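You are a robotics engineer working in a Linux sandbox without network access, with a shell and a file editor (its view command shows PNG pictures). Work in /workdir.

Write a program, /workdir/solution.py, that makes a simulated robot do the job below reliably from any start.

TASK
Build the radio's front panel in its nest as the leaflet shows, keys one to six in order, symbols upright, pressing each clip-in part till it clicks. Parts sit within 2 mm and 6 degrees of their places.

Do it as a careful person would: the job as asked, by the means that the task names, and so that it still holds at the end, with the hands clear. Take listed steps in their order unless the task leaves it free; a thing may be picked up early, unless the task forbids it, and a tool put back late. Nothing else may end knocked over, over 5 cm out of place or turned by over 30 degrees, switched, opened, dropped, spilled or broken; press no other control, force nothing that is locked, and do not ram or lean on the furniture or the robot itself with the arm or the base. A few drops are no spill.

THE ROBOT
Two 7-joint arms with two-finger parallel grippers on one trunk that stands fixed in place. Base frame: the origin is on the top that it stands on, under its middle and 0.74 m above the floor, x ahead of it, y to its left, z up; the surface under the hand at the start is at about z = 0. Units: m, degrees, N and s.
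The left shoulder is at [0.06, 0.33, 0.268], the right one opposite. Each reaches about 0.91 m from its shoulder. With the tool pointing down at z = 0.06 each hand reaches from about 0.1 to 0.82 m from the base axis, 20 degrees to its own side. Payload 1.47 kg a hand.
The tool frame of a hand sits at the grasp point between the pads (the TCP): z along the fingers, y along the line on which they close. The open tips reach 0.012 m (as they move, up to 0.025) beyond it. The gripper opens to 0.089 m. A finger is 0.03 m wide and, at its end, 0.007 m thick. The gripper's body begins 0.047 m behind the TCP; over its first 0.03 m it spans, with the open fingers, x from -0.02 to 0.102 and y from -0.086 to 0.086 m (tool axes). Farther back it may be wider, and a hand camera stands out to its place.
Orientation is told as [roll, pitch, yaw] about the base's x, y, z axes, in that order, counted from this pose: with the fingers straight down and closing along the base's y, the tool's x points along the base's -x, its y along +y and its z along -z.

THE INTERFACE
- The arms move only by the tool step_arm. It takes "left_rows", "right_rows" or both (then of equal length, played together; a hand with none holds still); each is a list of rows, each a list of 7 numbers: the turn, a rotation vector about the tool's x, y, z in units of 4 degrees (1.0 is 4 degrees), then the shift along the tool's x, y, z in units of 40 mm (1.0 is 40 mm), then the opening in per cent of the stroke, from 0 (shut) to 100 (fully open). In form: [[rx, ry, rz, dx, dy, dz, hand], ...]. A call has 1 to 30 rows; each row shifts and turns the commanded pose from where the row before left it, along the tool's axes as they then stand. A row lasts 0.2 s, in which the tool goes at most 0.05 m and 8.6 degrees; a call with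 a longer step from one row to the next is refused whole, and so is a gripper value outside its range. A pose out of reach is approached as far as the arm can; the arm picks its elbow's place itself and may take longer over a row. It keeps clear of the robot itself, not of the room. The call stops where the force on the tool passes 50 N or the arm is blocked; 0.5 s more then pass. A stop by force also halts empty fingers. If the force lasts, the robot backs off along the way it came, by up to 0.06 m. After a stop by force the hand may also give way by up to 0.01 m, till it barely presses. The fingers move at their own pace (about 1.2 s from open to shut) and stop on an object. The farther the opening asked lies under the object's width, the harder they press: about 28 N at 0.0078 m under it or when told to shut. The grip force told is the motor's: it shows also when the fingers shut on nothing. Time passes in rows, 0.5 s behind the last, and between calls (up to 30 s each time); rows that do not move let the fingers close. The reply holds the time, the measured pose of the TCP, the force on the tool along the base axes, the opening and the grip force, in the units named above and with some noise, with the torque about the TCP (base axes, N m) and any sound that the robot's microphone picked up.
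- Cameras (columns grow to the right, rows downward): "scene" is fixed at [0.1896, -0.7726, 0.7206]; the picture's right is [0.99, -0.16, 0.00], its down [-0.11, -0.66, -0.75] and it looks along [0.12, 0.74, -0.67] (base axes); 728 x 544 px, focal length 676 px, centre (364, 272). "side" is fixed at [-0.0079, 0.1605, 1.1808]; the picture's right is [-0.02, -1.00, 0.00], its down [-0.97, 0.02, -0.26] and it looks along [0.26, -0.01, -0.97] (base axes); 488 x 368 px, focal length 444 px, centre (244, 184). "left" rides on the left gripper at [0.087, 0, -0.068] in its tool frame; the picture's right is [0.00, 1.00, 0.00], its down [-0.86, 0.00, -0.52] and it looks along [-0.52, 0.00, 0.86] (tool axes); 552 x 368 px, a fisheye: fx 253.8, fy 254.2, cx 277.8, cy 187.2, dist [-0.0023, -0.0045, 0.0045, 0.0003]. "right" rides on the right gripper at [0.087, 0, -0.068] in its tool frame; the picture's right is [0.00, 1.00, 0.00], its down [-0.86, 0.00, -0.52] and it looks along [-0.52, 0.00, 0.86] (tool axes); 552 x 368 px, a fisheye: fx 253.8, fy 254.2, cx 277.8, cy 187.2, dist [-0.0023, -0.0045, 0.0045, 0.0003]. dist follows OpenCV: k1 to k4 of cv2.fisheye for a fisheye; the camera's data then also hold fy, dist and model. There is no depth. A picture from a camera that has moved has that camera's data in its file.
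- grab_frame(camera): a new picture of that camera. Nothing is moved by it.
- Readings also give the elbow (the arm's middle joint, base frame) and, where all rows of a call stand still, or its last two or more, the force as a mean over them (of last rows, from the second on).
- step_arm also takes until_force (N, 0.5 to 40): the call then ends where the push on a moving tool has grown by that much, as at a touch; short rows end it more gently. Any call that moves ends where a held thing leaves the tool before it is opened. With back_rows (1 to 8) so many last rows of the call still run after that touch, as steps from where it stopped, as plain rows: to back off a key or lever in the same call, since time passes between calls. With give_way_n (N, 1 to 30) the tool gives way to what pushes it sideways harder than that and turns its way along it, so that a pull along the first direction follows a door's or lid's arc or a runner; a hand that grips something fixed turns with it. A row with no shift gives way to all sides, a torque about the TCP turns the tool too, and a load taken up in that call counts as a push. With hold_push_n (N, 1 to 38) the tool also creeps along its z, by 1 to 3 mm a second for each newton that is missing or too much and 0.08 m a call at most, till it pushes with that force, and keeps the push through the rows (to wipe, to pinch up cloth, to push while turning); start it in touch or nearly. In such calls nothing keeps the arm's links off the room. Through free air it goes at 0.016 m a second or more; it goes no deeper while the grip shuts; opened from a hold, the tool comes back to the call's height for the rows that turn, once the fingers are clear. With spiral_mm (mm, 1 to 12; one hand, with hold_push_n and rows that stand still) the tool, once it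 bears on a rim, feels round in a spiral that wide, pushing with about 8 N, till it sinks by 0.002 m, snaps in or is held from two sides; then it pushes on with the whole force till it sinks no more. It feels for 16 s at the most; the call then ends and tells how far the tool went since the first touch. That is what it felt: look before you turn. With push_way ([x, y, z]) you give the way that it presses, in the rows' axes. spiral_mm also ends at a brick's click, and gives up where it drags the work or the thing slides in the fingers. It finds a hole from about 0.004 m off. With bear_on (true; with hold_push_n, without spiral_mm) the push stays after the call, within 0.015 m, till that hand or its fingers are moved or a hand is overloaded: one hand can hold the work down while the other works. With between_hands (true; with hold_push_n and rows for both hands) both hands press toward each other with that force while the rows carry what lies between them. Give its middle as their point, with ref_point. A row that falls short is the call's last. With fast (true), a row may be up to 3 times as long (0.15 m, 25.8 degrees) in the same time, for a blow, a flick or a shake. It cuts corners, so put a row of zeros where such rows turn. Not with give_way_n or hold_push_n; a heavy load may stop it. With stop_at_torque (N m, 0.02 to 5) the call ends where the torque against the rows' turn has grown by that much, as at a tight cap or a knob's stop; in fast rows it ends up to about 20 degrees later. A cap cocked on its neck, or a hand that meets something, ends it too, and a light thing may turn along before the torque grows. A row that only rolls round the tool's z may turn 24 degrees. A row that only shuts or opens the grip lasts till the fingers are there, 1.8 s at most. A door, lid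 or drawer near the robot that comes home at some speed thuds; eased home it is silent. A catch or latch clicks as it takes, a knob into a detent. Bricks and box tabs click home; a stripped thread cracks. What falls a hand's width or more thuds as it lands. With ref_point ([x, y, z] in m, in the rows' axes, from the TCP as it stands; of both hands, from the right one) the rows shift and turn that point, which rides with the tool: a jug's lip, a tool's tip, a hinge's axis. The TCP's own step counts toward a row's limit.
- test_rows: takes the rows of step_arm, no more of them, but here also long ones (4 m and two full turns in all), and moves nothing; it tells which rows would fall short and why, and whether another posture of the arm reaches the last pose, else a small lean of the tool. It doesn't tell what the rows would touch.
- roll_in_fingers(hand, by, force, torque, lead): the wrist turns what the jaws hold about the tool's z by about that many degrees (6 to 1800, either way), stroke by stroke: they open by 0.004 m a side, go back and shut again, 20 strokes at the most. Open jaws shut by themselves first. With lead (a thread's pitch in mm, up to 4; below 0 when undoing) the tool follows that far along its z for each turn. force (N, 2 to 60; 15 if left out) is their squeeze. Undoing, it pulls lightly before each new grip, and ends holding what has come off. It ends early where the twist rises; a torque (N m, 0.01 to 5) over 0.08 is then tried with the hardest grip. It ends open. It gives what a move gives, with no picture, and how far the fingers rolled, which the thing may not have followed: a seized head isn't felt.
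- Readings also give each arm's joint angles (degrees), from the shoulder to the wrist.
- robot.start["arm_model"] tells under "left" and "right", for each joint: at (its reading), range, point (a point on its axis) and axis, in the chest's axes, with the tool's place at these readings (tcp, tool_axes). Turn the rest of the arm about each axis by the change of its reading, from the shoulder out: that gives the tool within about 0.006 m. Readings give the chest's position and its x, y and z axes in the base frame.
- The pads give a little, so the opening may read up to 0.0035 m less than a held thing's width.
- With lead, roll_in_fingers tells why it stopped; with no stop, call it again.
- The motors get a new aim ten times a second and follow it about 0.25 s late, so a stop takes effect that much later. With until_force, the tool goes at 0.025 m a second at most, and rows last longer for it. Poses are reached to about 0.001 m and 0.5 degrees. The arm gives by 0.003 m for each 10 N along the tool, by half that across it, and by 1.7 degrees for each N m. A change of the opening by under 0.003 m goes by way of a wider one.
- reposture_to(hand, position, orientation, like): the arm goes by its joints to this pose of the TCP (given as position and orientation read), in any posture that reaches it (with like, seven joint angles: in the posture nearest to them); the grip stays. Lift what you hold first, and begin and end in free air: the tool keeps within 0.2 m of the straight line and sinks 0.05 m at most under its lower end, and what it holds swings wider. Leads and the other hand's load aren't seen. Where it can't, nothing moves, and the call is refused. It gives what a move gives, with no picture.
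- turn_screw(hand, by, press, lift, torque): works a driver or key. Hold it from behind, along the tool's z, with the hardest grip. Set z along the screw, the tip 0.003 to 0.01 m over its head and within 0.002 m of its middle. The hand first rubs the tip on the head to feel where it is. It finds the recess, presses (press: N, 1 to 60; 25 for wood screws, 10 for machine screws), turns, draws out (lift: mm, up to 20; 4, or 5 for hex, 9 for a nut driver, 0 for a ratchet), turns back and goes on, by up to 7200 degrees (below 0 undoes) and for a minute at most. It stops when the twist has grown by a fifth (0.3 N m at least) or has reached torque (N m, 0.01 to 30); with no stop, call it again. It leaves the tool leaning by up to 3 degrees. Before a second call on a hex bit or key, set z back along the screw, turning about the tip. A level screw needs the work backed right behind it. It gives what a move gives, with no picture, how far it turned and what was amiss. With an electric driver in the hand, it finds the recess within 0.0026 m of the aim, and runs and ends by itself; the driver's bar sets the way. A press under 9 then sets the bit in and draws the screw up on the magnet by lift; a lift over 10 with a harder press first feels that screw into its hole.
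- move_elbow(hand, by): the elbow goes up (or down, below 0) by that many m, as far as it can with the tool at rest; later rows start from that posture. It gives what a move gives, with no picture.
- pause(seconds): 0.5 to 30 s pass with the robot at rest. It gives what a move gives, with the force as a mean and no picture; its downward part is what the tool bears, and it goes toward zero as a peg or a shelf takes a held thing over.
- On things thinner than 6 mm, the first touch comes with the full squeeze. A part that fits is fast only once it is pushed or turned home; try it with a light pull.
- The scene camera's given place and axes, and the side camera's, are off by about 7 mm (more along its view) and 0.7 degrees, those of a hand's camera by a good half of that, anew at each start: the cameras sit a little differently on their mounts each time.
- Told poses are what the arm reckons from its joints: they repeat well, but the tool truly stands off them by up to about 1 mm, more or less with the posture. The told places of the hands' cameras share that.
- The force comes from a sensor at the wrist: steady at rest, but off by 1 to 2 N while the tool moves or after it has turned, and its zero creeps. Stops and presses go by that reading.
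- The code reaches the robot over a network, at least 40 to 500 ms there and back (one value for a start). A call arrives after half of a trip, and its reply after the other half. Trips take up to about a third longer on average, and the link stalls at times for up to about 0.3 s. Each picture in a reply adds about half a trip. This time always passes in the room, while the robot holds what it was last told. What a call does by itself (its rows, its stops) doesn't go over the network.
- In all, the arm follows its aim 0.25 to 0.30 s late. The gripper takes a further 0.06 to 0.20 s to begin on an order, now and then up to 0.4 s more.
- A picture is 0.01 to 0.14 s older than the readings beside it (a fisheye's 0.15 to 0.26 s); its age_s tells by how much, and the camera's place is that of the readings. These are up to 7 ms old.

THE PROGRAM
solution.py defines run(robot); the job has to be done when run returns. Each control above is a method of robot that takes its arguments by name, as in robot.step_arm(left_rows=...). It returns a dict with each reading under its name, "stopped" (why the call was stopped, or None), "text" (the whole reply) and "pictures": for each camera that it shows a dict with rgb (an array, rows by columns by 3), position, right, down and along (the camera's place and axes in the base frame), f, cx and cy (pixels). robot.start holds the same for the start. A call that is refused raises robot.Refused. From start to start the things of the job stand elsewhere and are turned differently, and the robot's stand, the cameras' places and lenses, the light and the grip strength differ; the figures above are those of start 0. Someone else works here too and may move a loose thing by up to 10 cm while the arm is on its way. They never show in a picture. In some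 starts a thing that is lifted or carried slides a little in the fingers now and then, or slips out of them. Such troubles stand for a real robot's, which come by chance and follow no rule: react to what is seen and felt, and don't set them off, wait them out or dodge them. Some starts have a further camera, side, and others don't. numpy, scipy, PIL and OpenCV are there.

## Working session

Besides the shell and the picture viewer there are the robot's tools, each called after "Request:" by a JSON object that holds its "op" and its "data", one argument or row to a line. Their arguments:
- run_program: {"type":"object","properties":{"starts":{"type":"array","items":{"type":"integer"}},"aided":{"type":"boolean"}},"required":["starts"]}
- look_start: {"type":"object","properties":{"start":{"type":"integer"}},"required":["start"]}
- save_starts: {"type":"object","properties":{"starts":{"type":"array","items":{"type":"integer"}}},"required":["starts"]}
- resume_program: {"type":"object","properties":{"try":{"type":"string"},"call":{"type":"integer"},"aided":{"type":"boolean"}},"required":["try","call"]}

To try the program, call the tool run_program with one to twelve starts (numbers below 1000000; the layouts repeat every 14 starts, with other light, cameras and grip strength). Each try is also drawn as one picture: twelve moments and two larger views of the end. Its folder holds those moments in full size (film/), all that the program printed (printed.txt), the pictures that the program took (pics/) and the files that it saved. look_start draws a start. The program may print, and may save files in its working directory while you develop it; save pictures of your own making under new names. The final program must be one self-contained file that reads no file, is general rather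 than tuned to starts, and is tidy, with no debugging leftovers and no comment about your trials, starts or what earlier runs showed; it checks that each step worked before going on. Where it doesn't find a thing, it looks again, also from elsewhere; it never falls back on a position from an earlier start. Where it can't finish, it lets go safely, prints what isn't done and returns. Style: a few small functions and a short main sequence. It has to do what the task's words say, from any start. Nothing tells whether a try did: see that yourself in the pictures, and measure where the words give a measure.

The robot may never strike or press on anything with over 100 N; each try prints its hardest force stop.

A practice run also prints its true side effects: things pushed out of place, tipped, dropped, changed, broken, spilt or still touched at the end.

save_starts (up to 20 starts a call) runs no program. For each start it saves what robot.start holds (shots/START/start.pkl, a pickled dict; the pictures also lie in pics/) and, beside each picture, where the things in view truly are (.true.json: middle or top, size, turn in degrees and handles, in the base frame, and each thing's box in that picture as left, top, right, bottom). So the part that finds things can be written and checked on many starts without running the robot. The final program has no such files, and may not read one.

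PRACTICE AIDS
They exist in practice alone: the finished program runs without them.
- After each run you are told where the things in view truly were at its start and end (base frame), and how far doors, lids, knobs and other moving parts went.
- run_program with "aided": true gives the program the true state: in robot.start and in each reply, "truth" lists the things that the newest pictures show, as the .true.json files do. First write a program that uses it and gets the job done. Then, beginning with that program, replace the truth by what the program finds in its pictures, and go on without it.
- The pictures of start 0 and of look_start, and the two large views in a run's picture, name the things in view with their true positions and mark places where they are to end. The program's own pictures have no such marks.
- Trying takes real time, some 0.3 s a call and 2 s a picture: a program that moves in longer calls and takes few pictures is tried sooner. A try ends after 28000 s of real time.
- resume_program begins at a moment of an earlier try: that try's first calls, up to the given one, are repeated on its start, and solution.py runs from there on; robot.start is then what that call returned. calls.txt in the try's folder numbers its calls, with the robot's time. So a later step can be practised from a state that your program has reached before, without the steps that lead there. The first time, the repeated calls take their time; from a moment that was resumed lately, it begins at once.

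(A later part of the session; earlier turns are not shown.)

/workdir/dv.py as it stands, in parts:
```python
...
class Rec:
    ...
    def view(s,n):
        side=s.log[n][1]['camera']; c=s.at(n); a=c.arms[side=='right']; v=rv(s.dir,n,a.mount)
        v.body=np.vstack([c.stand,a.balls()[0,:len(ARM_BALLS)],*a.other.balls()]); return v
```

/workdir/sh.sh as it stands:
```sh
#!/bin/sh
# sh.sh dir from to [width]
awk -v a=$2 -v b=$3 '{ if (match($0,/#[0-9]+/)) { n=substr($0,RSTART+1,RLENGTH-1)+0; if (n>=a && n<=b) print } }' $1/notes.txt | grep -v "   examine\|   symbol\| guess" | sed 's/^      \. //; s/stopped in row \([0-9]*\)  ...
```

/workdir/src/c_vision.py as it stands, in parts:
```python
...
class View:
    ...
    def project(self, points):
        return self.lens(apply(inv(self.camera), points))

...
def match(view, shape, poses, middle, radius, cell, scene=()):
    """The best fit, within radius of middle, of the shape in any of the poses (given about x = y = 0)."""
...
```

Request:
{"op": "run_program", "data": {
  "starts": [141,142,143,145,146,147,149,150],
  "aided": true
}}

```text
start 141: the program ran to its end; ended at 1085 s after 530 calls; force stops 1, the hardest at 50 N; side effects: none; picture: runs/022_start141/film.png
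truly, at the start (base frame, m): white light guide middle [0.616, -0.361, 0.012], turned -58.0 degrees; silver knob ring middle [-0.065, -0.116, 0.004], turned 173.0 degrees; silver knob ring middle [0.085, -0.146, 0.004], turned 110.0 degrees; display middle [0.709, -0.264, 0.007], turned 179.0 degrees; number one key middle [0.389, -0.352, 0.01], turned -96.0 degrees; number two key middle [0.426, -0.12, 0.01], turned -76.0 degrees; number three key middle [0.537, -0.275, 0.01], turned -133.0 degrees; number four key middle [0.353, -0.388, 0.01], turned -72.0 degrees; number five key middle [0.42, -0.291, 0.01], turned 37.0 degrees; number six key middle [0.547, -0.23, 0.01], turned -40.0 degrees; red power key middle [0.347, -0.455, 0.01], turned -30.0 degrees; blue eject key middle [0.511, -0.491, 0.01], turned -45.0 degrees; black bezel middle [0.188, 0.206, 0.009], turned 20.0 degrees; silver slot trim middle [0.171, -0.307, 0.006], turned -54.0 degrees; black fascia knob middle [0.479, -0.537, 0.01], turned 165.0 degrees; black fascia knob middle [0.269, -0.392, 0.01], turned -12.0 degrees
truly, at the end (base frame, m): white light guide middle [0.306, -0.16, 0.022], turned -45.0 degrees; silver knob ring middle [-0.065, -0.116, 0.004], turned 173.0 degrees; silver knob ring middle [0.085, -0.146, 0.004], turned 110.0 degrees; display middle [0.306, -0.16, 0.031], turned -45.0 degrees; number one key middle [0.223, -0.165, 0.03], turned -45.0 degrees; number two key middle [0.239, -0.181, 0.03], turned -45.0 degrees; number three key middle [0.255, -0.197, 0.03], turned -45.0 degrees; number four key middle [0.27, -0.212, 0.03], turned -45.0 degrees; number five key middle [0.286, -0.228, 0.03], turned -45.0 degrees; number six key middle [0.301, -0.243, 0.03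], turned -45.0 degrees; red power key middle [0.244, -0.093, 0.03], turned -45.0 degrees; blue eject key middle [0.374, -0.223, 0.03], turned -45.0 degrees; black bezel middle [0.295, -0.172, 0.037], turned -45.0 degrees; silver slot trim middle [0.401, -0.398, 0.006], turned -89.0 degrees; black fascia knob middle [0.479, -0.537, 0.01], turned 165.0 degrees; black fascia knob middle [0.269, -0.392, 0.01], turned -12.0 degrees
slot trim: no hand can get there
slot trim: no hand can get there
slot trim: no hand can get there
slot trim: no hand can get there
slot trim: the fingers met something
slot trim: no hand can get there
slot trim: no hand can get there
slot trim: no hand can get there
slot trim: no hand can get there
slot trim: it lies awkwardly
Stopped, as the slot trim could not be fitted.  Not done: slot trim, left ring, right ring, left knob, right knob.
dev: robot time 1084.5 real 1565 cpu 301

start 142: the program ran to its end; ended at 788 s after 413 calls; force stops 0; side effects: none; picture: runs/022_start142/film.png
truly, at the start (base frame, m): white light guide middle [0.4, -0.118, 0.008], turned -89.0 degrees; silver knob ring middle [0.164, 0.352, 0.004], turned -138.0 degrees; silver knob ring middle [0.251, 0.559, 0.004], turned -37.0 degrees; display middle [0.067, -0.109, 0.007], turned 60.0 degrees; number one key middle [0.139, 0.024, 0.01], turned -176.0 degrees; number two key middle [0.331, 0.004, 0.01], turned -98.0 degrees; number three key middle [0.207, -0.082, 0.01], turned -92.0 degrees; number four key middle [0.278, -0.057, 0.01], turned -66.0 degrees; number five key middle [0.348, -0.095, 0.01], turned -93.0 degrees; number six key middle [0.239, -0.105, 0.01], turned -83.0 degrees; red power key middle [0.267, -0.188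, 0.01], turned -117.0 degrees; blue eject key middle [0.206, -0.164, 0.01], turned -74.0 degrees; black bezel middle [0.367, 0.465, 0.009], turned -90.0 degrees; silver slot trim middle [0.386, 0.02, 0.006], turned -105.0 degrees; black fascia knob middle [0.512, -0.306, 0.01], turned 180.0 degrees; black fascia knob middle [0.479, -0.122, 0.01], turned 3.0 degrees
truly, at the end (base frame, m): white light guide middle [0.303, 0.17, 0.022], turned -90.0 degrees; silver knob ring middle [0.255, 0.266, 0.038], turned -128.0 degrees; silver knob ring middle [0.255, 0.074, 0.038], turned -165.0 degrees; display middle [0.303, 0.17, 0.031], turned -90.0 degrees; number one key middle [0.241, 0.225, 0.03], turned -90.0 degrees; number two key middle [0.241, 0.203, 0.03], turned -90.0 degrees; number three key middle [0.241, 0.181, 0.03], turned -90.0 degrees; number four key middle [0.241, 0.159, 0.03], turned -90.0 degrees; number five key middle [0.241, 0.137, 0.03], turned -90.0 degrees; number six key middle [0.241, 0.115, 0.03], turned -90.0 degrees; red power key middle [0.307, 0.262, 0.03], turned -90.0 degrees; blue eject key middle [0.307, 0.078, 0.03], turned -90.0 degrees; black bezel middle [0.287, 0.17, 0.037], turned -90.0 degrees; silver slot trim middle [0.34, 0.17, 0.04], turned -90.0 degrees; black fascia knob middle [0.255, 0.266, 0.048], turned -78.0 degrees; black fascia knob middle [0.255, 0.074, 0.048], turned 41.0 degrees
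The front panel is built.
dev: robot time 788.3 real 1100 cpu 103

start 143: the program ran to its end; ended at 48 s after 30 calls; force stops 0; side effects: none; picture: runs/022_start143/film.png
truly, at the start (base frame, m): white light guide middle [0.371, -0.213, 0.012], turned -91.0 degrees; silver knob ring middle [0.215, 0.478, 0.004], turned 162.0 degrees; silver knob ring middle [0.233, 0.619, 0.004], turned -136.0 degrees; display middle [0.436, 0.058, 0.007], turned -94.0 degrees; number one key middle [0.135, -0.053, 0.01], turned 68.0 degrees; number two key middle [0.329, -0.027, 0.01], turned -99.0 degrees; number three key middle [0.307, -0.153, 0.01], turned 89.0 degrees; number four key middle [0.224, -0.057, 0.01], turned -96.0 degrees; number five key middle [0.144, -0.145, 0.01], turned -84.0 degrees; number six key middle [0.327, -0.095, 0.01], turned -64.0 degrees; red power key middle [0.259, -0.118, 0.01], turned -60.0 degrees; blue eject key middle [0.386, -0.048, 0.01], turned -49.0 degrees; black bezel middle [0.405, 0.502, 0.009], turned -93.0 degrees; silver slot trim middle [0.15, 0.259, 0.006], turned -76.0 degrees; black fascia knob middle [0.374, -0.113, 0.01], turned -27.0 degrees; black fascia knob middle [0.494, -0.121, 0.01], turned 104.0 degrees
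truly, at the end (base frame, m): white light guide middle [0.371, -0.213, 0.012], turned -91.0 degrees; silver knob ring middle [0.215, 0.478, 0.004], turned 162.0 degrees; silver knob ring middle [0.233, 0.619, 0.004], turned -136.0 degrees; display middle [0.436, 0.058, 0.007], turned -94.0 degrees; number one key middle [0.135, -0.053, 0.01], turned 68.0 degrees; number two key middle [0.329, -0.027, 0.01], turned -99.0 degrees; number three key middle [0.307, -0.153, 0.01], turned 89.0 degrees; number four key middle [0.224, -0.057, 0.01], turned -96.0 degrees; number five key middle [0.144, -0.145, 0.01], turned -84.0 degrees; number six key middle [0.327, -0.095, 0.01], turned -64.0 degrees; red power key middle [0.259, -0.118, 0.01], turned -60.0 degrees; blue eject key middle [0.386, -0.048, 0.01], turned -49.0 degrees; black bezel middle [0.405, 0.502, 0.009], turned -93.0 degrees; silver slot trim middle [0.15, 0.259, 0.006], turned -76.0 degrees; black fascia knob middle [0.374, -0.113, 0.01], turned -27.0 degrees; black fascia knob middle [0.494, -0.121, 0.01], turned 104.0 degrees
Stopped, as the nest does not look as it should.  Not done: light guide, display, key 1, key 2, key 3, key 4, key 5, key 6, power key, eject key, bezel, slot trim, left ring, right ring, left knob, right knob.
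dev: robot time 47.2 real 95 cpu 11

start 145: the program ran to its end; ended at 840 s after 464 calls; force stops 0; side effects: none; picture: runs/022_start145/film.png
truly, at the start (base frame, m): white light guide middle [0.394, -0.193, 0.012], turned -91.0 degrees; silver knob ring middle [0.14, 0.263, 0.004], turned -141.0 degrees; silver knob ring middle [0.242, 0.541, 0.004], turned -147.0 degrees; display middle [0.382, -0.075, 0.007], turned 89.0 degrees; number one key middle [0.4, 0.046, 0.01], turned -94.0 degrees; number two key middle [0.219, -0.033, 0.01], turned -84.0 degrees; number three key middle [0.194, -0.12, 0.01], turned -110.0 degrees; number four key middle [0.161, 0.119, 0.01], turned -89.0 degrees; number five key middle [0.235, -0.132, 0.01], turned -95.0 degrees; number six key middle [0.259, -0.019, 0.01], turned -103.0 degrees; red power key middle [0.305, -0.096, 0.01], turned -93.0 degrees; blue eject key middle [0.26, -0.229, 0.01], turned -71.0 degrees; black bezel middle [0.451, 0.414, 0.009], turned 7.0 degrees; silver slot trim middle [0.284, 0.692, 0.006], turned 132.0 degrees; black fascia knob middle [0.244, -0.296, 0.01], turned 149.0 degrees; black fascia knob middle [0.512, -0.277, 0.01], turned 121.0 degrees
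truly, at the end (base frame, m): white light guide middle [0.303, 0.17, 0.022], turned -90.0 degrees; silver knob ring middle [0.255, 0.265, 0.038], turned -147.0 degrees; silver knob ring middle [0.255, 0.074, 0.038], turned 141.0 degrees; display middle [0.303, 0.17, 0.031], turned -90.0 degrees; number one key middle [0.241, 0.225, 0.03], turned -90.0 degrees; number two key middle [0.241, 0.203, 0.03], turned -90.0 degrees; number three key middle [0.241, 0.181, 0.03], turned -90.0 degrees; number four key middle [0.241, 0.159, 0.03], turned -90.0 degrees; number five key middle [0.241, 0.137, 0.03], turned -90.0 degrees; number six key middle [0.241, 0.115, 0.03], turned -90.0 degrees; red power key middle [0.307, 0.262, 0.03], turned -90.0 degrees; blue eject key middle [0.307, 0.078, 0.03], turned -89.0 degrees; black bezel middle [0.287, 0.17, 0.037], turned -90.0 degrees; silver slot trim middle [0.34, 0.17, 0.04], turned 90.0 degrees; black fascia knob middle [0.255, 0.266, 0.048], turned -39.0 degrees; black fascia knob middle [0.255, 0.074, 0.048], turned 156.0 degrees
bezel: it is not in the fingers
bezel: the left arm was stopped on its way
The front panel is built.
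dev: robot time 840.1 real 1273 cpu 157

start 146: the program ran to its end; ended at 1728 s after 854 calls; force stops 0; side effects: none; picture: runs/022_start146/film.png
truly, at the start (base frame, m): white light guide middle [0.609, -0.3, 0.007], turned -21.0 degrees; silver knob ring middle [0.44, -0.047, 0.004], turned -89.0 degrees; silver knob ring middle [0.112, -0.234, 0.004], turned 83.0 degrees; display middle [0.331, -0.471, 0.007], turned 33.0 degrees; number one key middle [0.517, -0.262, 0.01], turned -121.0 degrees; number two key middle [0.425, -0.35, 0.01], turned -33.0 degrees; number three key middle [0.478, -0.272, 0.01], turned -30.0 degrees; number four key middle [0.254, -0.339, 0.01], turned 36.0 degrees; number five key middle [0.387, -0.408, 0.01], turned -76.0 degrees; number six key middle [0.539, -0.213, 0.01], turned -10.0 degrees; red power key middle [0.568, -0.443, 0.01], turned -24.0 degrees; blue eject key middle [0.458, -0.472, 0.01], turned -61.0 degrees; black bezel middle [0.155, 0.124, 0.009], turned -66.0 degrees; silver slot trim middle [-0.056, -0.095, 0.006], turned 96.0 degrees; black fascia knob middle [0.233, -0.286, 0.01], turned 106.0 degrees; black fascia knob middle [0.551, -0.53, 0.01], turned -168.0 degrees
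truly, at the end (base frame, m): white light guide middle [0.306, -0.161, 0.022], turned -45.0 degrees; silver knob ring middle [0.204, -0.127, 0.038], turned -134.0 degrees; silver knob ring middle [0.34, -0.262, 0.038], turned 113.0 degrees; display middle [0.306, -0.16, 0.031], turned -45.0 degrees; number one key middle [0.223, -0.165, 0.03], turned -45.0 degrees; number two key middle [0.239, -0.181, 0.03], turned -45.0 degrees; number three key middle [0.255, -0.197, 0.03], turned -45.0 degrees; number four key middle [0.27, -0.212, 0.03], turned -45.0 degrees; number five key middle [0.286, -0.228, 0.03], turned -45.0 degrees; number six key middle [0.301, -0.243, 0.03], turned -45.0 degrees; red power key middle [0.244, -0.093, 0.03], turned -45.0 degrees; blue eject key middle [0.374, -0.223, 0.03], turned -45.0 degrees; black bezel middle [0.295, -0.172, 0.037], turned -45.0 degrees; silver slot trim middle [0.332, -0.134, 0.04], turned 135.0 degrees; black fascia knob middle [0.204, -0.127, 0.048], turned 67.0 degrees; black fascia knob middle [0.34, -0.262, 0.048], turned -117.0 degrees
light guide: it is not in the fingers
light guide: the fingers met something
light guide: the fingers met something
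light guide: the fingers met something
light guide: the fingers met something
light guide: it is not in the fingers
light guide: it lies awkwardly
display: it is not to be seen
The front panel is built.
dev: robot time 1727.5 real 2642 cpu 505

start 147: the program ran to its end; ended at 897 s after 486 calls; force stops 0; side effects: none; picture: runs/022_start147/film.png
truly, at the start (base frame, m): white light guide middle [0.387, -0.118, 0.008], turned -98.0 degrees; silver knob ring middle [0.21, 0.479, 0.004], turned -124.0 degrees; silver knob ring middle [0.301, 0.542, 0.004], turned -37.0 degrees; display middle [0.521, -0.084, 0.007], turned -4.0 degrees; number one key middle [0.181, -0.048, 0.01], turned -151.0 degrees; number two key middle [0.351, -0.015, 0.01], turned -73.0 degrees; number three key middle [0.432, -0.009, 0.01], turned -48.0 degrees; number four key middle [0.166, 0.046, 0.01], turned -96.0 degrees; number five key middle [0.152, -0.108, 0.01], turned -81.0 degrees; number six key middle [0.441, 0.031, 0.01], turned -58.0 degrees; red power key middle [0.231, -0.23, 0.01], turned -131.0 degrees; blue eject key middle [0.207, -0.148, 0.01], turned -23.0 degrees; black bezel middle [0.473, 0.49, 0.009], turned 5.0 degrees; silver slot trim middle [0.062, 0.483, 0.006], turned -80.0 degrees; black fascia knob middle [0.117, -0.019, 0.01], turned 96.0 degrees; black fascia knob middle [0.321, -0.288, 0.01], turned 62.0 degrees
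truly, at the end (base frame, m): white light guide middle [0.303, 0.17, 0.022], turned -90.0 degrees; silver knob ring middle [0.255, 0.266, 0.038], turned 88.0 degrees; silver knob ring middle [0.255, 0.074, 0.038], turned -143.0 degrees; display middle [0.303, 0.17, 0.031], turned -90.0 degrees; number one key middle [0.241, 0.225, 0.03], turned -90.0 degrees; number two key middle [0.241, 0.203, 0.03], turned -90.0 degrees; number three key middle [0.241, 0.181, 0.03], turned -89.0 degrees; number four key middle [0.241, 0.159, 0.03], turned -89.0 degrees; number five key middle [0.241, 0.137, 0.03], turned -89.0 degrees; number six key middle [0.241, 0.115, 0.03], turned -89.0 degrees; red power key middle [0.307, 0.262, 0.03], turned -89.0 degrees; blue eject key middle [0.307, 0.078, 0.03], turned -90.0 degrees; black bezel middle [0.287, 0.17, 0.037], turned -90.0 degrees; silver slot trim middle [0.34, 0.17, 0.04], turned 90.0 degrees; black fascia knob middle [0.255, 0.074, 0.048], turned 48.0 degrees; black fascia knob middle [0.255, 0.266, 0.048], turned 114.0 degrees
display: it lies awkwardly
left ring: it is not in the fingers
The front panel is built.
dev: robot time 896.4 real 1259 cpu 147

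start 149: the program ran to its end; ended at 717 s after 433 calls; force stops 0; side effects: none; picture: runs/022_start149/film.png
truly, at the start (base frame, m): white light guide middle [0.481, -0.195, 0.002], turned -110.0 degrees; silver knob ring middle [0.179, 0.341, 0.004], turned -157.0 degrees; silver knob ring middle [0.243, 0.425, 0.004], turned 20.0 degrees; display middle [0.131, -0.014, 0.007], turned 89.0 degrees; number one key middle [0.226, -0.095, 0.01], turned -93.0 degrees; number two key middle [0.436, 0.079, 0.01], turned -70.0 degrees; number three key middle [0.295, -0.008, 0.01], turned -76.0 degrees; number four key middle [0.241, -0.025, 0.01], turned -64.0 degrees; number five key middle [0.275, -0.125, 0.01], turned -106.0 degrees; number six key middle [0.401, -0.093, 0.01], turned -62.0 degrees; red power key middle [0.332, -0.194, 0.01], turned -165.0 degrees; blue eject key middle [0.442, -0.087, 0.01], turned -68.0 degrees; black bezel middle [0.435, 0.588, 0.009], turned -174.0 degrees; silver slot trim middle [0.426, 0.248, 0.006], turned 114.0 degrees; black fascia knob middle [0.127, -0.139, 0.01], turned -123.0 degrees; black fascia knob middle [0.392, -0.042, 0.01], turned -166.0 degrees
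truly, at the end (base frame, m): white light guide middle [0.303, 0.17, 0.022], turned -90.0 degrees; silver knob ring middle [0.255, 0.073, 0.038], turned -166.0 degrees; silver knob ring middle [0.255, 0.266, 0.038], turned -8.0 degrees; display middle [0.303, 0.17, 0.031], turned -90.0 degrees; number one key middle [0.241, 0.225, 0.03], turned -90.0 degrees; number two key middle [0.241, 0.203, 0.03], turned -90.0 degrees; number three key middle [0.241, 0.181, 0.03], turned -90.0 degrees; number four key middle [0.241, 0.159, 0.03], turned -89.0 degrees; number five key middle [0.241, 0.137, 0.03], turned -90.0 degrees; number six key middle [0.241, 0.115, 0.03], turned -90.0 degrees; red power key middle [0.307, 0.262, 0.03], turned -90.0 degrees; blue eject key middle [0.307, 0.078, 0.03], turned -90.0 degrees; black bezel middle [0.287, 0.17, 0.037], turned -90.0 degrees; silver slot trim middle [0.34, 0.17, 0.04], turned 90.0 degrees; black fascia knob middle [0.255, 0.074, 0.048], turned -110.0 degrees; black fascia knob middle [0.255, 0.266, 0.048], turned -156.0 degrees
display: it lies awkwardly
right ring: the fingers met something
The front panel is built.
dev: robot time 716.6 real 1046 cpu 103

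start 150: the program ran to its end; ended at 2532 s after 939 calls; force stops 0; side effects: none; picture: runs/022_start150/film.png
truly, at the start (base frame, m): white light guide middle [0.364, -0.189, 0.012], turned -90.0 degrees; silver knob ring middle [0.196, 0.613, 0.004], turned 1.0 degrees; silver knob ring middle [0.167, 0.327, 0.004], turned 166.0 degrees; display middle [0.422, -0.01, 0.007], turned -111.0 degrees; number one key middle [0.163, -0.057, 0.01], turned 96.0 degrees; number two key middle [0.415, 0.078, 0.01], turned -93.0 degrees; number three key middle [0.355, -0.019, 0.01], turned -86.0 degrees; number four key middle [0.32, -0.004, 0.01], turned -74.0 degrees; number five key middle [0.209, -0.12, 0.01], turned -138.0 degrees; number six key middle [0.329, -0.085, 0.01], turned -70.0 degrees; red power key middle [0.256, -0.145, 0.01], turned -70.0 degrees; blue eject key middle [0.202, -0.18, 0.01], turned -90.0 degrees; black bezel middle [0.363, 0.444, 0.009], turned -169.0 degrees; silver slot trim middle [0.341, 0.655, 0.006], turned -126.0 degrees; black fascia knob middle [0.502, -0.125, 0.01], turned -22.0 degrees; black fascia knob middle [0.104, 0.015, 0.01], turned 176.0 degrees
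truly, at the end (base frame, m): white light guide middle [0.303, 0.17, 0.022], turned -90.0 degrees; silver knob ring middle [0.196, 0.613, 0.004], turned 1.0 degrees; silver knob ring middle [0.167, 0.327, 0.004], turned 166.0 degrees; display middle [0.454, 0.296, 0.007], turned -45.0 degrees; number one key middle [0.163, -0.057, 0.01], turned 96.0 degrees; number two key middle [0.415, 0.078, 0.01], turned -93.0 degrees; number three key middle [0.355, -0.019, 0.01], turned -86.0 degrees; number four key middle [0.32, -0.004, 0.01], turned -74.0 degrees; number five key middle [0.209, -0.12, 0.01], turned -138.0 degrees; number six key middle [0.329, -0.085, 0.01], turned -70.0 degrees; red power key middle [0.256, -0.145, 0.01], turned -70.0 degrees; blue eject key middle [0.202, -0.18, 0.01], turned -90.0 degrees; black bezel middle [0.363, 0.444, 0.009], turned -169.0 degrees; silver slot trim middle [0.341, 0.655, 0.006], turned -126.0 degrees; black fascia knob middle [0.502, -0.125, 0.01], turned -22.0 degrees; black fascia knob middle [0.104, 0.015, 0.01], turned 176.0 degrees
display: it is not in the fingers
display: it does not go into its seat
display: it has been moved
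display: it does not go into its seat
display: it does not go into its seat
display: the fingers met something
display: it is not to be seen
display: it lies awkwardly
display: it lies awkwardly
display: it does not go into its seat
Stopped, as the display could not be fitted.  Not done: display, key 1, key 2, key 3, key 4, key 5, key 6, power key, eject key, bezel, slot trim, left ring, right ring, left knob, right knob.
dev: robot time 2531.3 real 3650 cpu 903
```

```bash
cd /workdir && cat > nt.sh <<'E'
#!/bin/sh
# nt.sh dir from to [width]
awk -v a=${2:-0} -v b=${3:-99999} '{ if (match($0,/#[0-9]+/)) { n=substr($0,RSTART+1,RLENGTH-1)+0; if (n>=a && n<=b) print } }' runs/$1/notes.txt | grep -v "^      \.\|    symbol\|    examine\|variant\| guess" | sed 's/  */ /g; s/\.0 / /g' | cut -c1-${4:-170}
E
./nt.sh 022_start143; echo; ./nt.sh 022_start150 50 330 | head -50
```

```text
3s #4 nest <294.4 164.7 0 | 0 0 -90.0> 0.927
29s #18 calibrate left <290.5 164.1 0 | 0 0 -93.5> [ 6.94 5.46 -3.2 0.23 -34.18 55.75] 0.463
47s #30 calibrate left <293.5 167 0 | 0 0 -86.8> [ -0.29 0.28 -6.13 -1.81 31.35 -43.72] 0.422

108s #51 close <363.6 -189.6 10 | 0 0 90.1> 0.971 0.919 1 0 TRUE [ 364. -189. 12.] -90 0
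134s #63 study <363.2 -189.9 11.3 | -0.1 0 -89.7> 0.997 0.751 0 0 TRUE [ 364. -189. 12.] -90 0
143s #67 hover <363.3 -189.8 11.3 | -0.1 0 -89.8> 0.831 right <-0 0 20.9 | -0 0 -0.0> 2.134 True TRUE [ 364. -189. 12.] -90 0
155s #74 held <0.3 0.1 0 | -0 -0 0.1> 0.851 exp <303.3 168.9 74.3 | -0.1 0 -90.2> TRUE [303. 170. 75.] -90 0
160s #77 down [ 0.24 -0.17 9.6 ] TRUE [303. 170. 33.] -90 0
173s #83 feel light guide -0.001 TRUE [303. 170. 22.] -90 0
175s #84 done TRUE [303. 170. 22.] -90 0
175s #84 == display 
186s #88 close <421.6 -11.2 0 | 0 0 -111.1> 0.948 0.706 1 0 TRUE [422. -10. 7.] -111 0
193s #92 hover <422 -10.8 7 | 0 0 -111.2> 0.725 right <0 0 28.9 | 0 0 -0.0> 0.000 True TRUE [422. -10. 7.] -111 0
203s #97 TROUBLE it is not in the fingers TRUE [453. -23. 7.] -111 180
203s #97 == display 
233s #112 nest search <300.5 163.4 32.4 | 175.6 0.3 -89.6> 0.038 TRUE [453. -23. 7.] -111 180
293s #128 close <301.2 386.9 0 | 0 0 11.6> 0.696 0.324 1 0 TRUE [453. -23. 7.] -111 180
321s #140 study <292.3 402.6 5.6 | -1.9 0.3 -42.1> 0.458 0.115 0 0 TRUE [453. -23. 7.] -111 180
341s #143 close <289.6 444 0 | 0 0 -168.6> 0.665 0.214 1 0 TRUE [453. -23. 7.] -111 180
365s #155 study <294.9 428.9 20.5 | -6.9 -0.3 105.2> 0.613 0.164 0 0 TRUE [453. -23. 7.] -111 180
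402s #164 close <442.1 413.1 0 | 0 0 -168.6> 0.693 0.284 1 0 TRUE [453. -23. 7.] -111 180
426s #176 study <445.2 429.6 7 | -2.4 -3.1 161.0> 0.415 0.143 0 0 TRUE [453. -23. 7.] -111 180
441s #179 close <429.6 470.7 0 | 0 0 3.1> 0.686 0.175 1 0 TRUE [453. -23. 7.] -111 180
468s #191 study <435.3 452.8 7.1 | 13.5 0.2 -78.9> 0.553 0.171 0 0 TRUE [453. -23. 7.] -111 180
483s #194 close <442.1 414.2 0 | 0 0 10.7> 0.691 0.277 1 0 TRUE [453. -23. 7.] -111 180
510s #206 study <444.3 430.9 6.6 | 2.1 3.2 -27.0> 0.427 0.135 0 0 TRUE [453. -23. 7.] -111 180
526s #209 close <454.1 -22.1 0 | 0 0 69.1> 0.704 0.352 1 0 TRUE [453. -23. 7.] -111 180
553s #221 study <453.8 -22.4 6.6 | -0 -0 69.0> 0.936 0.455 0 0 TRUE [453. -23. 7.] -111 180
563s #225 hover <453.8 -22.4 6.6 | -0 -0 69.0> 0.563 left <-0 -0 28.9 | -0 0 -0.0> 0.001 True TRUE [453. -23. 7.] -111 180
578s #232 held <0.2 0.3 -0 | -0 0 0.3> 0.475 exp <304.1 170.1 79.1 | 0.2 0.1 -90.1> TRUE [304. 170. 79.] 90 180
585s #235 down [-0.19 -0.37 0.49] TRUE [303. 170. 32.] 90 180
587s #236 more <-0.7 -0.1 -0.5 | -0.1 -0 0.2> 15 
590s #237 more <-0.6 -0.1 1.2 | 0.1 0.2 0.3> 21 
593s #238 more <-0.6 -0.1 1.5 | 0.1 0.2 0.3> 28 
599s #239 spiral [ 0.01 -0.07 -1.31] TRUE [303. 170. 31.] 90 180
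601s #240 more <-0.1 -0.1 1.3 | 0.1 -0 0.3> 15 
604s #241 more <-0.4 -0.1 1.3 | 0.1 -0 0.3> 21 
608s #242 more <-0.6 0 1.3 | 0.1 -0 0.3> 28 
623s #248 put down <454.2 296.8 7 | -0 -0 -45.1> 0.000
627s #251 TROUBLE it does not go into its seat
627s #251 == display 
638s #254 close <430.8 471.1 0 | 0 0 3.6> 0.684 0.159 1 0
665s #266 study <439.8 459.3 10.4 | 5.7 3.5 -91.0> 0.556 0.113 0 0
678s #269 close <301.2 384.8 0 | 0 0 -168.6> 0.692 0.289 1 0
700s #281 study <295.4 400.3 7.2 | 2.6 -3.3 51.4> 0.449 0.149 0 0
714s #284 close <289.3 445.9 0 | 0 0 16.4> 0.666 0.159 1 0
740s #296 study <284 428.2 8 | -6.6 6.3 73.2> 0.577 0.105 0 0
753s #299 close <454 296.9 0 | 0 0 135.1> 0.700 0.478 1 0
783s #311 study <454 296.9 6.7 | -0.2 -0 135.4> 0.931 0.425 0 0
792s #315 hover <454.1 297 6.7 | -0.2 -0 135.3> 0.445 left <0 0 28.9 | 0 0 180.0> 0.000 True
792s #315 TROUBLE it has been moved
792s #315 == display 
801s #318 close <441.7 414.9 0 | 0 0 11.1> 0.693 0.312 1 0
```

```bash
cd /workdir && python3 - <<'E'
from dv import *
R=Rec('022_start143'); print(R.pics)
ims=[cv2.resize(np.uint8(np.clip(R.view(n).rgb,0,255))[...,::-1],None,fx=.75,fy=.75) for n in R.pics[:6]]
cv2.imwrite('v/a.png',np.vstack([np.hstack(ims[:3]),np.hstack(ims[3:])]))
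E
```

```text
[2, 4, 9, 12, 15, 18, 21, 24, 27, 30]
```

View /workdir/v/a.png

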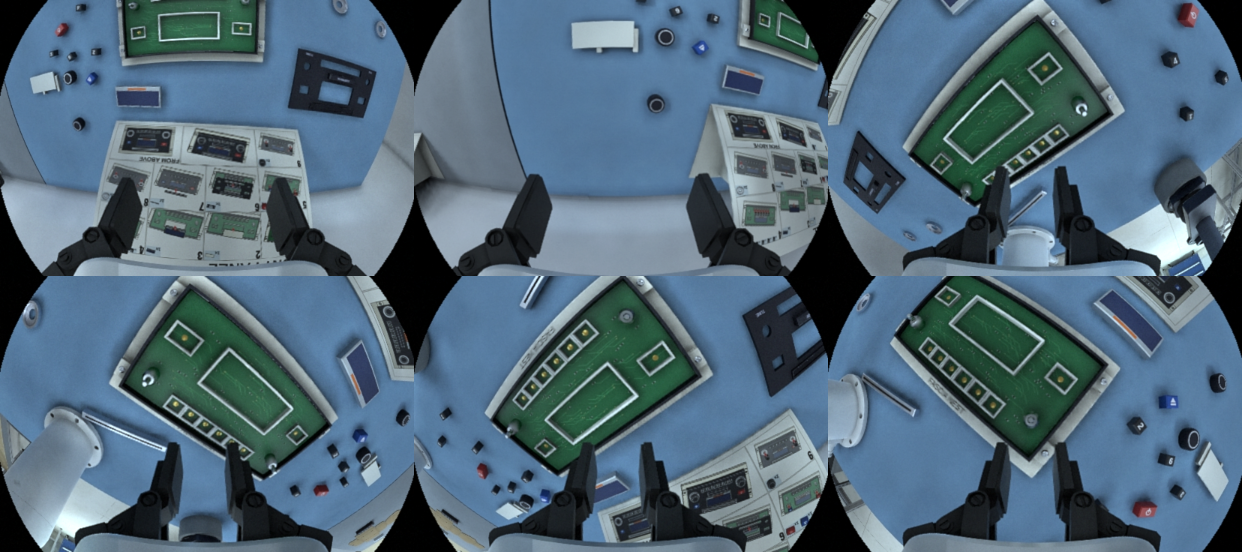

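```bash
cd /workdir && ./sh.sh runs/022_start150 94 97 230; for s in 145 147 146; do echo "-- $s"; for n in $(grep "TROUBLE it is not in\|was stopped" runs/022_start$s/notes.txt | sed 's/.* #\([0-9]*\) .*/\1/'); do ./sh.sh runs/022_start$s $((n-3)) $n 230; echo; done; done
```

```text
#94 198.0 step r [422.2 -10.4  28.6] [0.0, 0.1, -111.1] F[-0.3, 0.2, -0.1] g54.5/0.1  
#95 199.7 step r [422.1 -10.4  28.8] [0.1, 0.1, -111.1] F[-0.2, 0.1, 0.5] g43.9/24.6  
#96 201.8 step r [421.5 -10.5 101.1] [0.0, 0.1, -111.1] F[0.2, 0.3, 0.0] g41.2/0.9  
#97 202.9 repo r [421.2  -9.4 100.3] [-0.1, 0.1, -111.0] F[-0.6, 1.1, 0.3] g34.5/0.1 stopped (right hand): the held thing left the tool; the commanded pose is now the measured one 
203s #97 TROUBLE it is not in the fingers  TRUE [453. -23.   7.] -111.0 180
203s #97 == display 
-- 145
#294 522.1 step l [453.  392.5  60.2] [0.3, 0.0, -172.7] F[-0.1, 0.0, -0.1] g22.0/0.0  
#295 524.6 step l [453.  392.7  34.8] [0.3, 0.0, -172.6] F[0.3, -0.3, 0.0] g22.0/0.1  
#296 525.8 step l [453.1 392.5  35. ] [0.2, 0.0, -172.6] F[-0.1, -0.2, -0.1] g12.2/21.0  
#297 527.7 step l [452.3 392.7 106.2] [0.3, 0.0, -172.6] F[-0.2, 0.0, -0.6] g2.3/0.1  
528s #297 TROUBLE it is not in the fingers  TRUE [451. 405.   9.] 9.0 0
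528s #297 == bezel 

#295 524.6 step l [453.  392.7  34.8] [0.3, 0.0, -172.6] F[0.3, -0.3, 0.0] g22.0/0.1  
#296 525.8 step l [453.1 392.5  35. ] [0.2, 0.0, -172.6] F[-0.1, -0.2, -0.1] g12.2/21.0  
#297 527.7 step l [452.3 392.7 106.2] [0.3, 0.0, -172.6] F[-0.2, 0.0, -0.6] g2.3/0.1  
528s #297 TROUBLE it is not in the fingers  TRUE [451. 405.   9.] 9.0 0
528s #297 == bezel 
#298 529.4 repo l [452.7 392.4 106.5] [0.3, -0.1, -172.7] F[0.1, 0.0, -0.3] g2.3/0.0 stopped (left hand): the held thing left the tool; the commanded pose is now the measured one 
529s #298 TROUBLE the left arm was stopped on its way  TRUE [451. 405.   9.] 9.0 0
529s #298 == bezel 

-- 147
#386 722.4 step l [258.2 265.6  70.8] [0.4, 15.1, 10.0] F[-0.1, 0.3, 0.1] g39.5/23.1  
#387 724.7 step l [258.4 265.7  65.4] [0.4, 15.1, 9.9] F[0.0, -0.3, 0.2] g39.5/23.3 UF8 i 
725s #387  down [0.14 0.01 3.  ]  TRUE [255. 266.  38.] 145.0 0  TRUE [301. 542.   4.] -37.0 0
#388 726.0 step l [257.8 266.3 100.7] [0.4, 15.1, 10.0] F[0.0, 0.0, -0.3] g39.5/23.0  
#389 728.1 repo l [407.3 353.2 104.4] [0.2, 15.4, 41.5] F[0.2, -0.3, -0.3] g28.9/0.2 stopped (left hand): the held thing left the tool; the commanded pose is now the measured one 
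728s #389 TROUBLE it is not in the fingers  TRUE [469. 233.   4.] 78.0 0  TRUE [301. 542.   4.] -37.0 0
728s #389 == left ring 

-- 146
#66 124.3 step r [ 610.3 -296.7   54.6] [10.8, 0.0, 159.4] F[-0.4, 1.7, -0.3] g54.0/0.0  
#67 126.7 step r [ 610.3 -297.3   30. ] [10.8, 0.1, 159.3] F[0.0, 0.1, 0.1] g54.0/0.0  
#68 128.5 step r [ 610.5 -297.6   30.6] [10.7, 0.1, 159.4] F[-0.5, -0.4, 2.7] g42.3/7.7  
#69 129.6 step r [ 609.  -297.6   38.7] [10.9, -0.1, 159.3] F[-0.1, -0.8, -0.2] g39.3/0.0 stopped in row 3 (right hand): the held thing left the tool; the commanded pose is now the measured one 
130s #69 TROUBLE it is not in the fingers  TRUE [ 610. -297.    2.] -20.0 0
130s #69 == light guide 

#193 369.6 step r [ 605.4 -296.2   52.7] [-0.2, -30.4, -20.1] F[0.8, -1.2, 0.4] g54.0/0.1  
#194 372.1 step r [ 604.7 -295.6   32. ] [-0.2, -30.3, -20.1] F[-0.8, 0.4, 0.4] g54.3/0.1 UF9 
#195 373.4 step r [ 604.6 -295.7   32.4] [-0.2, -30.4, -20.1] F[-0.2, -0.3, 0.8] g40.5/0.2  
#196 375.2 step r [ 604.9 -295.   104.5] [-0.2, -30.3, -20.2] F[0.1, 0.0, -0.2] g39.9/0.0  
375s #196 TROUBLE it is not in the fingers  TRUE [ 610. -297.    2.] -20.0 0
375s #196 == light guide 
```

```bash
cd /workdir && ./nt.sh 022_start146 40 260 150 | grep -v "nest search\|==\| close" ; python3 - <<'E'
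from dv import *
R=Rec('022_start146'); P=[n for n in R.pics if 47<n<105]; print(P)
ims=[]
for n in P[:6]+P[-6:]:
    v=R.view(n); u=v.project(np.array([.61,-.298,.005])).astype(int); im=np.pad(np.uint8(np.clip(v.rgb,0,255))[...,::-1],((130,),(130,),(0,)))
    ims.append(im[u[1]+20:u[1]+240,u[0]+20:u[0]+240])
cv2.imwrite('v/a.png',np.vstack([np.hstack(ims[:6]),np.hstack(ims[6:])]))
E
```

```text
114s #61 study <608.7 -300.4 6.2 | 10.8 -0 159.2> 1.000 0.763 0 0 TRUE [ 609. -300. 7.] -21 14
123s #65 hover <608.9 -300.3 6.2 | 10.8 -0 159.1> 0.888 right <0 0.9 25.8 | -0 0 0.0> 36.141 True TRUE [ 609. -300. 7.] -21 14
130s #69 TROUBLE it is not in the fingers TRUE [ 610. -297. 2.] -20 0
187s #100 study <610.1 -297.1 1.6 | -0.4 -0.1 -20.1> 0.999 0.745 0 0 TRUE [ 610. -297. 2.] -20 0
194s #104 hover <610.2 -297.5 1.6 | -0.4 -0.1 -20.2> 0.805 right <0 -0 24.1 | 0 0 180.0> 21.985 True TRUE [ 610. -297. 2.] -20 0
200s #107 TROUBLE the fingers met something TRUE [ 610. -297. 2.] -20 0
231s #122 study <609.9 -297.1 1.4 | 0.3 -0.1 -20.1> 1.000 0.810 0 0 TRUE [ 610. -297. 2.] -20 0
238s #126 hover <609.4 -297.2 1.4 | 0.3 -0.1 -20.0> 0.893 right <0 0 24.2 | 0 0 0.0> 26.989 True TRUE [ 610. -297. 2.] -20 0
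244s #129 TROUBLE the fingers met something TRUE [ 610. -297. 2.] -20 0
272s #144 study <610 -297.2 1.3 | -0.1 -0.1 -20.1> 0.999 0.837 0 0 TRUE [ 610. -297. 2.] -20 0
279s #148 hover <609.7 -297.3 1.3 | -0.1 -0.1 -20.1> 0.910 right <-2.3 -0 27.2 | 0 15 180.0> 34.325 True TRUE [ 610. -297. 2.] -20 0
285s #151 TROUBLE the fingers met something TRUE [ 610. -297. 2.] -20 0
317s #166 study <610 -297.3 1.4 | -0 -0.1 159.9> 1.000 0.863 0 0 TRUE [ 610. -297. 2.] -20 0
325s #170 hover <610.4 -297.5 1.4 | -0 -0.1 160.0> 0.852 right <0 -0 24 | 0 0 -0.0> 20.822 True TRUE [ 610. -297. 2.] -20 0
331s #173 TROUBLE the fingers met something TRUE [ 610. -297. 2.] -20 0
361s #188 study <609.9 -297.3 1.4 | -0.1 -0.3 -20.1> 1.000 0.833 0 0 TRUE [ 610. -297. 2.] -20 0
368s #192 hover <610.3 -297.2 1.4 | -0.1 -0.3 -20.1> 0.837 right <-5.2 -0 28.5 | -0 -30 0.0> 40.272 True TRUE [ 610. -297. 2.] -20 0
375s #196 TROUBLE it is not in the fingers TRUE [ 610. -297. 2.] -20 0
430s #226 study <610 -297 1.4 | -0.2 -0 -20.1> 0.999 0.800 0 0 TRUE [ 610. -297. 2.] -20 0
438s #230 hover <609.6 -296.9 1.4 | -0.2 -0 -20.1> 0.964 right <30 -0 24.1 | 0 0 0.0> 36.057 False TRUE [ 610. -297. 2.] -20 0
457s #239 put down <678.1 -475 2 | 0 -0 -45.0> 0.000 TRUE [ 679. -475. 2.] -45 0
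461s #242 TROUBLE it lies awkwardly TRUE [ 679. -475. 2.] -45 0
490s #257 study <679.1 -475.1 1.5 | 0.5 0 134.9> 0.998 0.831 0 0 TRUE [ 679. -475. 2.] -45 0
[49, 52, 55, 58, 61, 65, 72, 75, 79, 82, 85, 88, 91, 94, 97, 100, 104]
```

View /workdir/v/a.png

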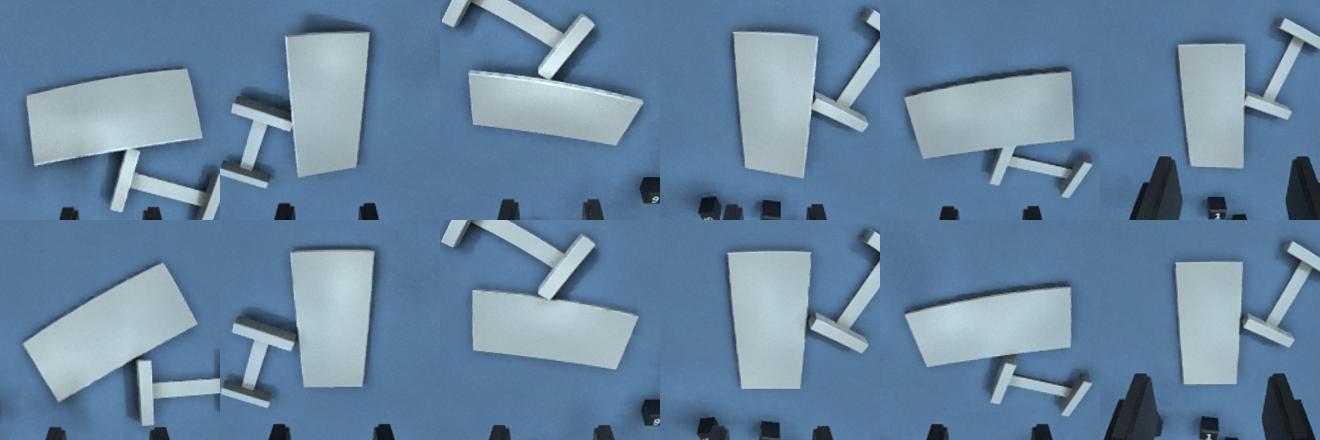

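```bash
cd /workdir && grep -l "left the tool" runs/*/calls.txt runs/*/notes.txt runs/*/printed.txt | tr '\n' ' '; for d in runs/015_start0 runs/015_start1 runs/014_start0 runs/013_start0; do grep -h "TROUBLE" -B0 $d/notes.txt 2>/dev/null| cut -c1-130; done; echo; ./nt.sh 022_start141 300 530 170 | grep -v "==\| close\|study" | awk '{k=$3 $4 $5; if (k!=p) print; p=k}' | head -40; grep "50 N\|passed" runs/022_start141/notes.txt | cut -c1-260
```

```text
runs/015_start1/notes.txt runs/016_start14/notes.txt runs/019_start0/notes.txt runs/019_start8/notes.txt runs/022_start145/notes.txt runs/022_start146/notes.txt runs/022_start147/notes.txt runs/022_start150/notes.txt 
566s #300 crowded left [77.69 60.78 0.24 42.07 5.85 90.88 23.45]
567s #301 crowded left [ 67.51 63.17 27.51 41.62 -16.94 91.94 -148.67]
579s #306 TROUBLE no hand can get there TRUE [ 171. -307. 6.] -54 0
598s #314 REFUSED reposture_to it found no way there; nothing moved left [ 77.54 61.41 0.26 40.95 5.9 91.34 -156.22] [73.1, 38.2, -0.4, 65.6, 13.3, 81.1, -118.6] [27.0, 5
608s #319 no route right [ 27. 5.1 3. 107.2 -0.3 68. 120.2] [-150. 12.49 -0. 118.51 0. 49. 120.01] 0.066
637s #320 REFUSED reposture_to it found no way there; nothing moved left [ 67.67 63.69 27.44 40.57 -16.93 92.34 -148.5 ] [65.6, 40.3, 13.1, 74.6, -5.9, 76.4, -110.9] [27.
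660s #330 TROUBLE no hand can get there TRUE [ 171. -307. 6.] -54 0
660s #330 REFUSED reposture_to it found no way there; nothing moved right [ 30. -23.81 0. 115.19 0. 88.62 0.02] [66.2, 55.9, 23.2, 50.7, -13.1, 88.9, 18.0] [0.5, -23.6, -
697s #350 TROUBLE no hand can get there TRUE [ 171. -307. 6.] -54 0
767s #382 no route right [-147.8 12.5 -2.3 118.5 0.9 49.1 119.4] [ 30. 4.99 -0. 107.41 0. 67.61 120.01] 0.065
767s #382 REFUSED reposture_to it found no way there; nothing moved left [76.24 57.37 0.28 48.5 9.28 86.59 20.91] [70.2, 34.2, 3.0, 94.5, 34.9, 45.5, 88.8] [-147.8, 12.5,
796s #384 no route right [-147.8 12.4 -2.3 118.5 0.9 49.1 119.4] [ 30. 4.99 -0. 107.41 0. 67.61 120.01] 0.051
796s #384 REFUSED reposture_to it found no way there; nothing moved left [ 87.65 60. -26.62 47.32 31.07 90.36 13.07] [70.1, 40.8, 3.1, 77.6, 22.7, 64.4, 58.2] [-147.8, 12
821s #386 no route right [-147.8 12.4 -2.3 118.5 0.9 49.1 119.3] [ 30. 5.48 -0.01 85.47 0. 89.05 120.01] 0.046
852s #387 REFUSED reposture_to it found no way there; nothing moved left [ 64.1 60.05 28.23 48.36 -13.63 87.03 29.84] [72.9, 50.8, 2.3, 55.9, 13.7, 83.3, 38.6] [-147.8, 1
856s #389 no route right [-147.8 12.5 -2.3 118.5 0.9 49.1 119.3] [ 30. 4.99 -0. 107.41 0. 67.61 120.01] 0.045
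892s #394 hover <170.6 -308.5 5.4 | -4.1 0.1 -53.3> 0.922 left <30 -0 31.3 | 0 0 -0.0> 20.000 False TRUE [ 171. -307. 6.] -54 0
900s #397 TROUBLE the fingers met something TRUE [ 171. -307. 6.] -54 0
926s #413 TROUBLE no hand can get there TRUE [ 171. -307. 6.] -54 0
1061s #479 hover <171.1 -306.9 6.1 | 5.1 -0.1 -53.7> 0.832 right <35.9 -0 35.5 | 0 -30 180.0> 35.000 False TRUE [ 171. -307. 6.] -54 0
1080s #488 put down <401.4 -396.9 6 | 0 -0 -89.8> 0.000 TRUE [ 401. -398. 6.] -89 0
1084s #491 TROUBLE it lies awkwardly TRUE [ 401. -398. 6.] -89 0
      . #270 501.3 step r [ 373.6 -222.1   51.7] [0.1, -0.1, 135.1] F[-2.5, 0.2, 3.4] g16.0/20.2 stopped in row 15 (right hand): the force on the tool passed its limit at 50 N (the readings are from after th snap
```

```bash
cd /workdir && ./nt.sh 022_start146 275 640 130 | awk '{k=$3 $4 $5; if (k!=p) print; p=k}' | head -24; grep -A12 "== display" runs/022_start146/notes.txt | grep "examine\|guess" | head -12 | cut -c1-120
```

```text
526s #277 feel light guide 0.000 TRUE [ 306. -161. 22.] -45 0
527s #278 done TRUE [ 306. -161. 22.] -45 0
527s #278 == display 
538s #282 close <224.7 76.5 0 | 0 0 113.9> 0.686 0.378 1 0 TRUE [ 331. -471. 7.] 33 0
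561s #295 study <212.8 64.1 7.1 | 1.3 -1.5 150.5> 0.455 0.200 0 0 TRUE [ 331. -471. 7.] 33 0
596s #304 close <116.9 185.9 0 | 0 0 -70.7> 0.660 0.256 1 0 TRUE [ 331. -471. 7.] 33 0
621s #318 study <127.7 191.7 18.7 | -6.8 -2.6 -162.9> 0.615 0.213 0 0 TRUE [ 331. -471. 7.] 33 0
621s #318 REFUSED reposture_to it found no way there; nothing moved right [ 68.11 19.94 -1.27 117.01 8.99 57.73 -158.91] [56.8, 5.
640s #323 close <172.1 54.7 0 | 0 0 122.4> 0.651 0.242 1 0 TRUE [ 331. -471. 7.] 33 0
661s #335 study <190.7 57 8.6 | 4.5 0.7 179.3> 0.550 0.172 0 0 TRUE [ 331. -471. 7.] 33 0
673s #338 close <167 207.7 0 | 0 0 113.5> 0.682 0.359 1 0 TRUE [ 331. -471. 7.] 33 0
701s #354 study <154.3 193.9 20 | 1.4 2 -9.2> 0.423 0.196 0 0 TRUE [ 331. -471. 7.] 33 0
726s #359 no route left [29.9 5.2 0.1 85.8 -0.1 88.9 0. ] [134.07 -32.83 -0.72 147.99 1.89 48.96 -7.64] 0.003
765s #370 close <213.2 113.4 0 | 0 0 102.7> 0.634 0.247 1 0 TRUE [ 331. -471. 7.] 33 0
788s #383 study <219.8 100.9 20.2 | 91.6 -4 -67.4> 0.399 0.238 0 0 TRUE [ 331. -471. 7.] 33 0
801s #386 close <225.5 76.5 0 | 0 0 -66.4> 0.688 0.394 1 0 TRUE [ 331. -471. 7.] 33 0
818s #398 study <213.8 62.8 6.3 | -1.7 -0.2 -26.4> 0.463 0.195 0 0 TRUE [ 331. -471. 7.] 33 0
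922s #426 close <125.7 150.7 0 | 0 0 -66.4> 0.618 0.277 1 0 TRUE [ 331. -471. 7.] 33 0
952s #442 study <117.9 164.1 21.4 | 147.4 88.9 171.0> 0.543 0.239 0 0 TRUE [ 331. -471. 7.] 33 0
967s #446 close <116.1 186.7 0 | 0 0 -70.7> 0.660 0.261 1 0 TRUE [ 331. -471. 7.] 33 0
991s #459 study <128.6 190.4 18.9 | -6.1 -2.1 -162.8> 0.613 0.219 0 0 TRUE [ 331. -471. 7.] 33 0
1007s #460 REFUSED reposture_to it found no way there; nothing moved right [ 71.18 20.23 -3.89 95.75 35.81 69.82 -106.91] [51.3, 5
1096s #491 TROUBLE it is not to be seen TRUE [ 331. -471. 7.] 33 0
1096s #491 == display 
527s #278     examine <168.3 204.3 0.0 | 0.0 0.0 -65.1> 0.677
527s #278     examine <222.8 81.2 0.0 | 0.0 0.0 -68.9> 0.685
527s #278     examine <115.9 181.7 0.0 | 0.0 0.0 111.1> 0.660
527s #278     examine <170.3 58.7 0.0 | 0.0 0.0 118.7> 0.639
527s #278     examine <151.4 95.3 0.0 | 0.0 0.0 114.9> 0.588
527s #278     examine <186.1 165.0 0.0 | 0.0 0.0 -65.1> 0.594
527s #278     examine <328.1 -471.0 0.0 | 0.0 0.0 34.5> 0.452
527s #278  guess 0.685 [0.22 0.08 0.01] 0.258 [ 0.68 -0.47  0.01]
1121s #505     examine <215.3 56.7 0.0 | 0.0 0.0 46.0> 0.644
1121s #505     examine <169.9 52.7 0.0 | 0.0 0.0 99.6> 0.642
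1121s #505     examine <187.0 25.1 0.0 | 0.0 0.0 3.8> 0.626
1121s #505  guess 0.644 [0.22 0.06 0.01] 0.609 [ 0.29 -0.17  0.01]
```

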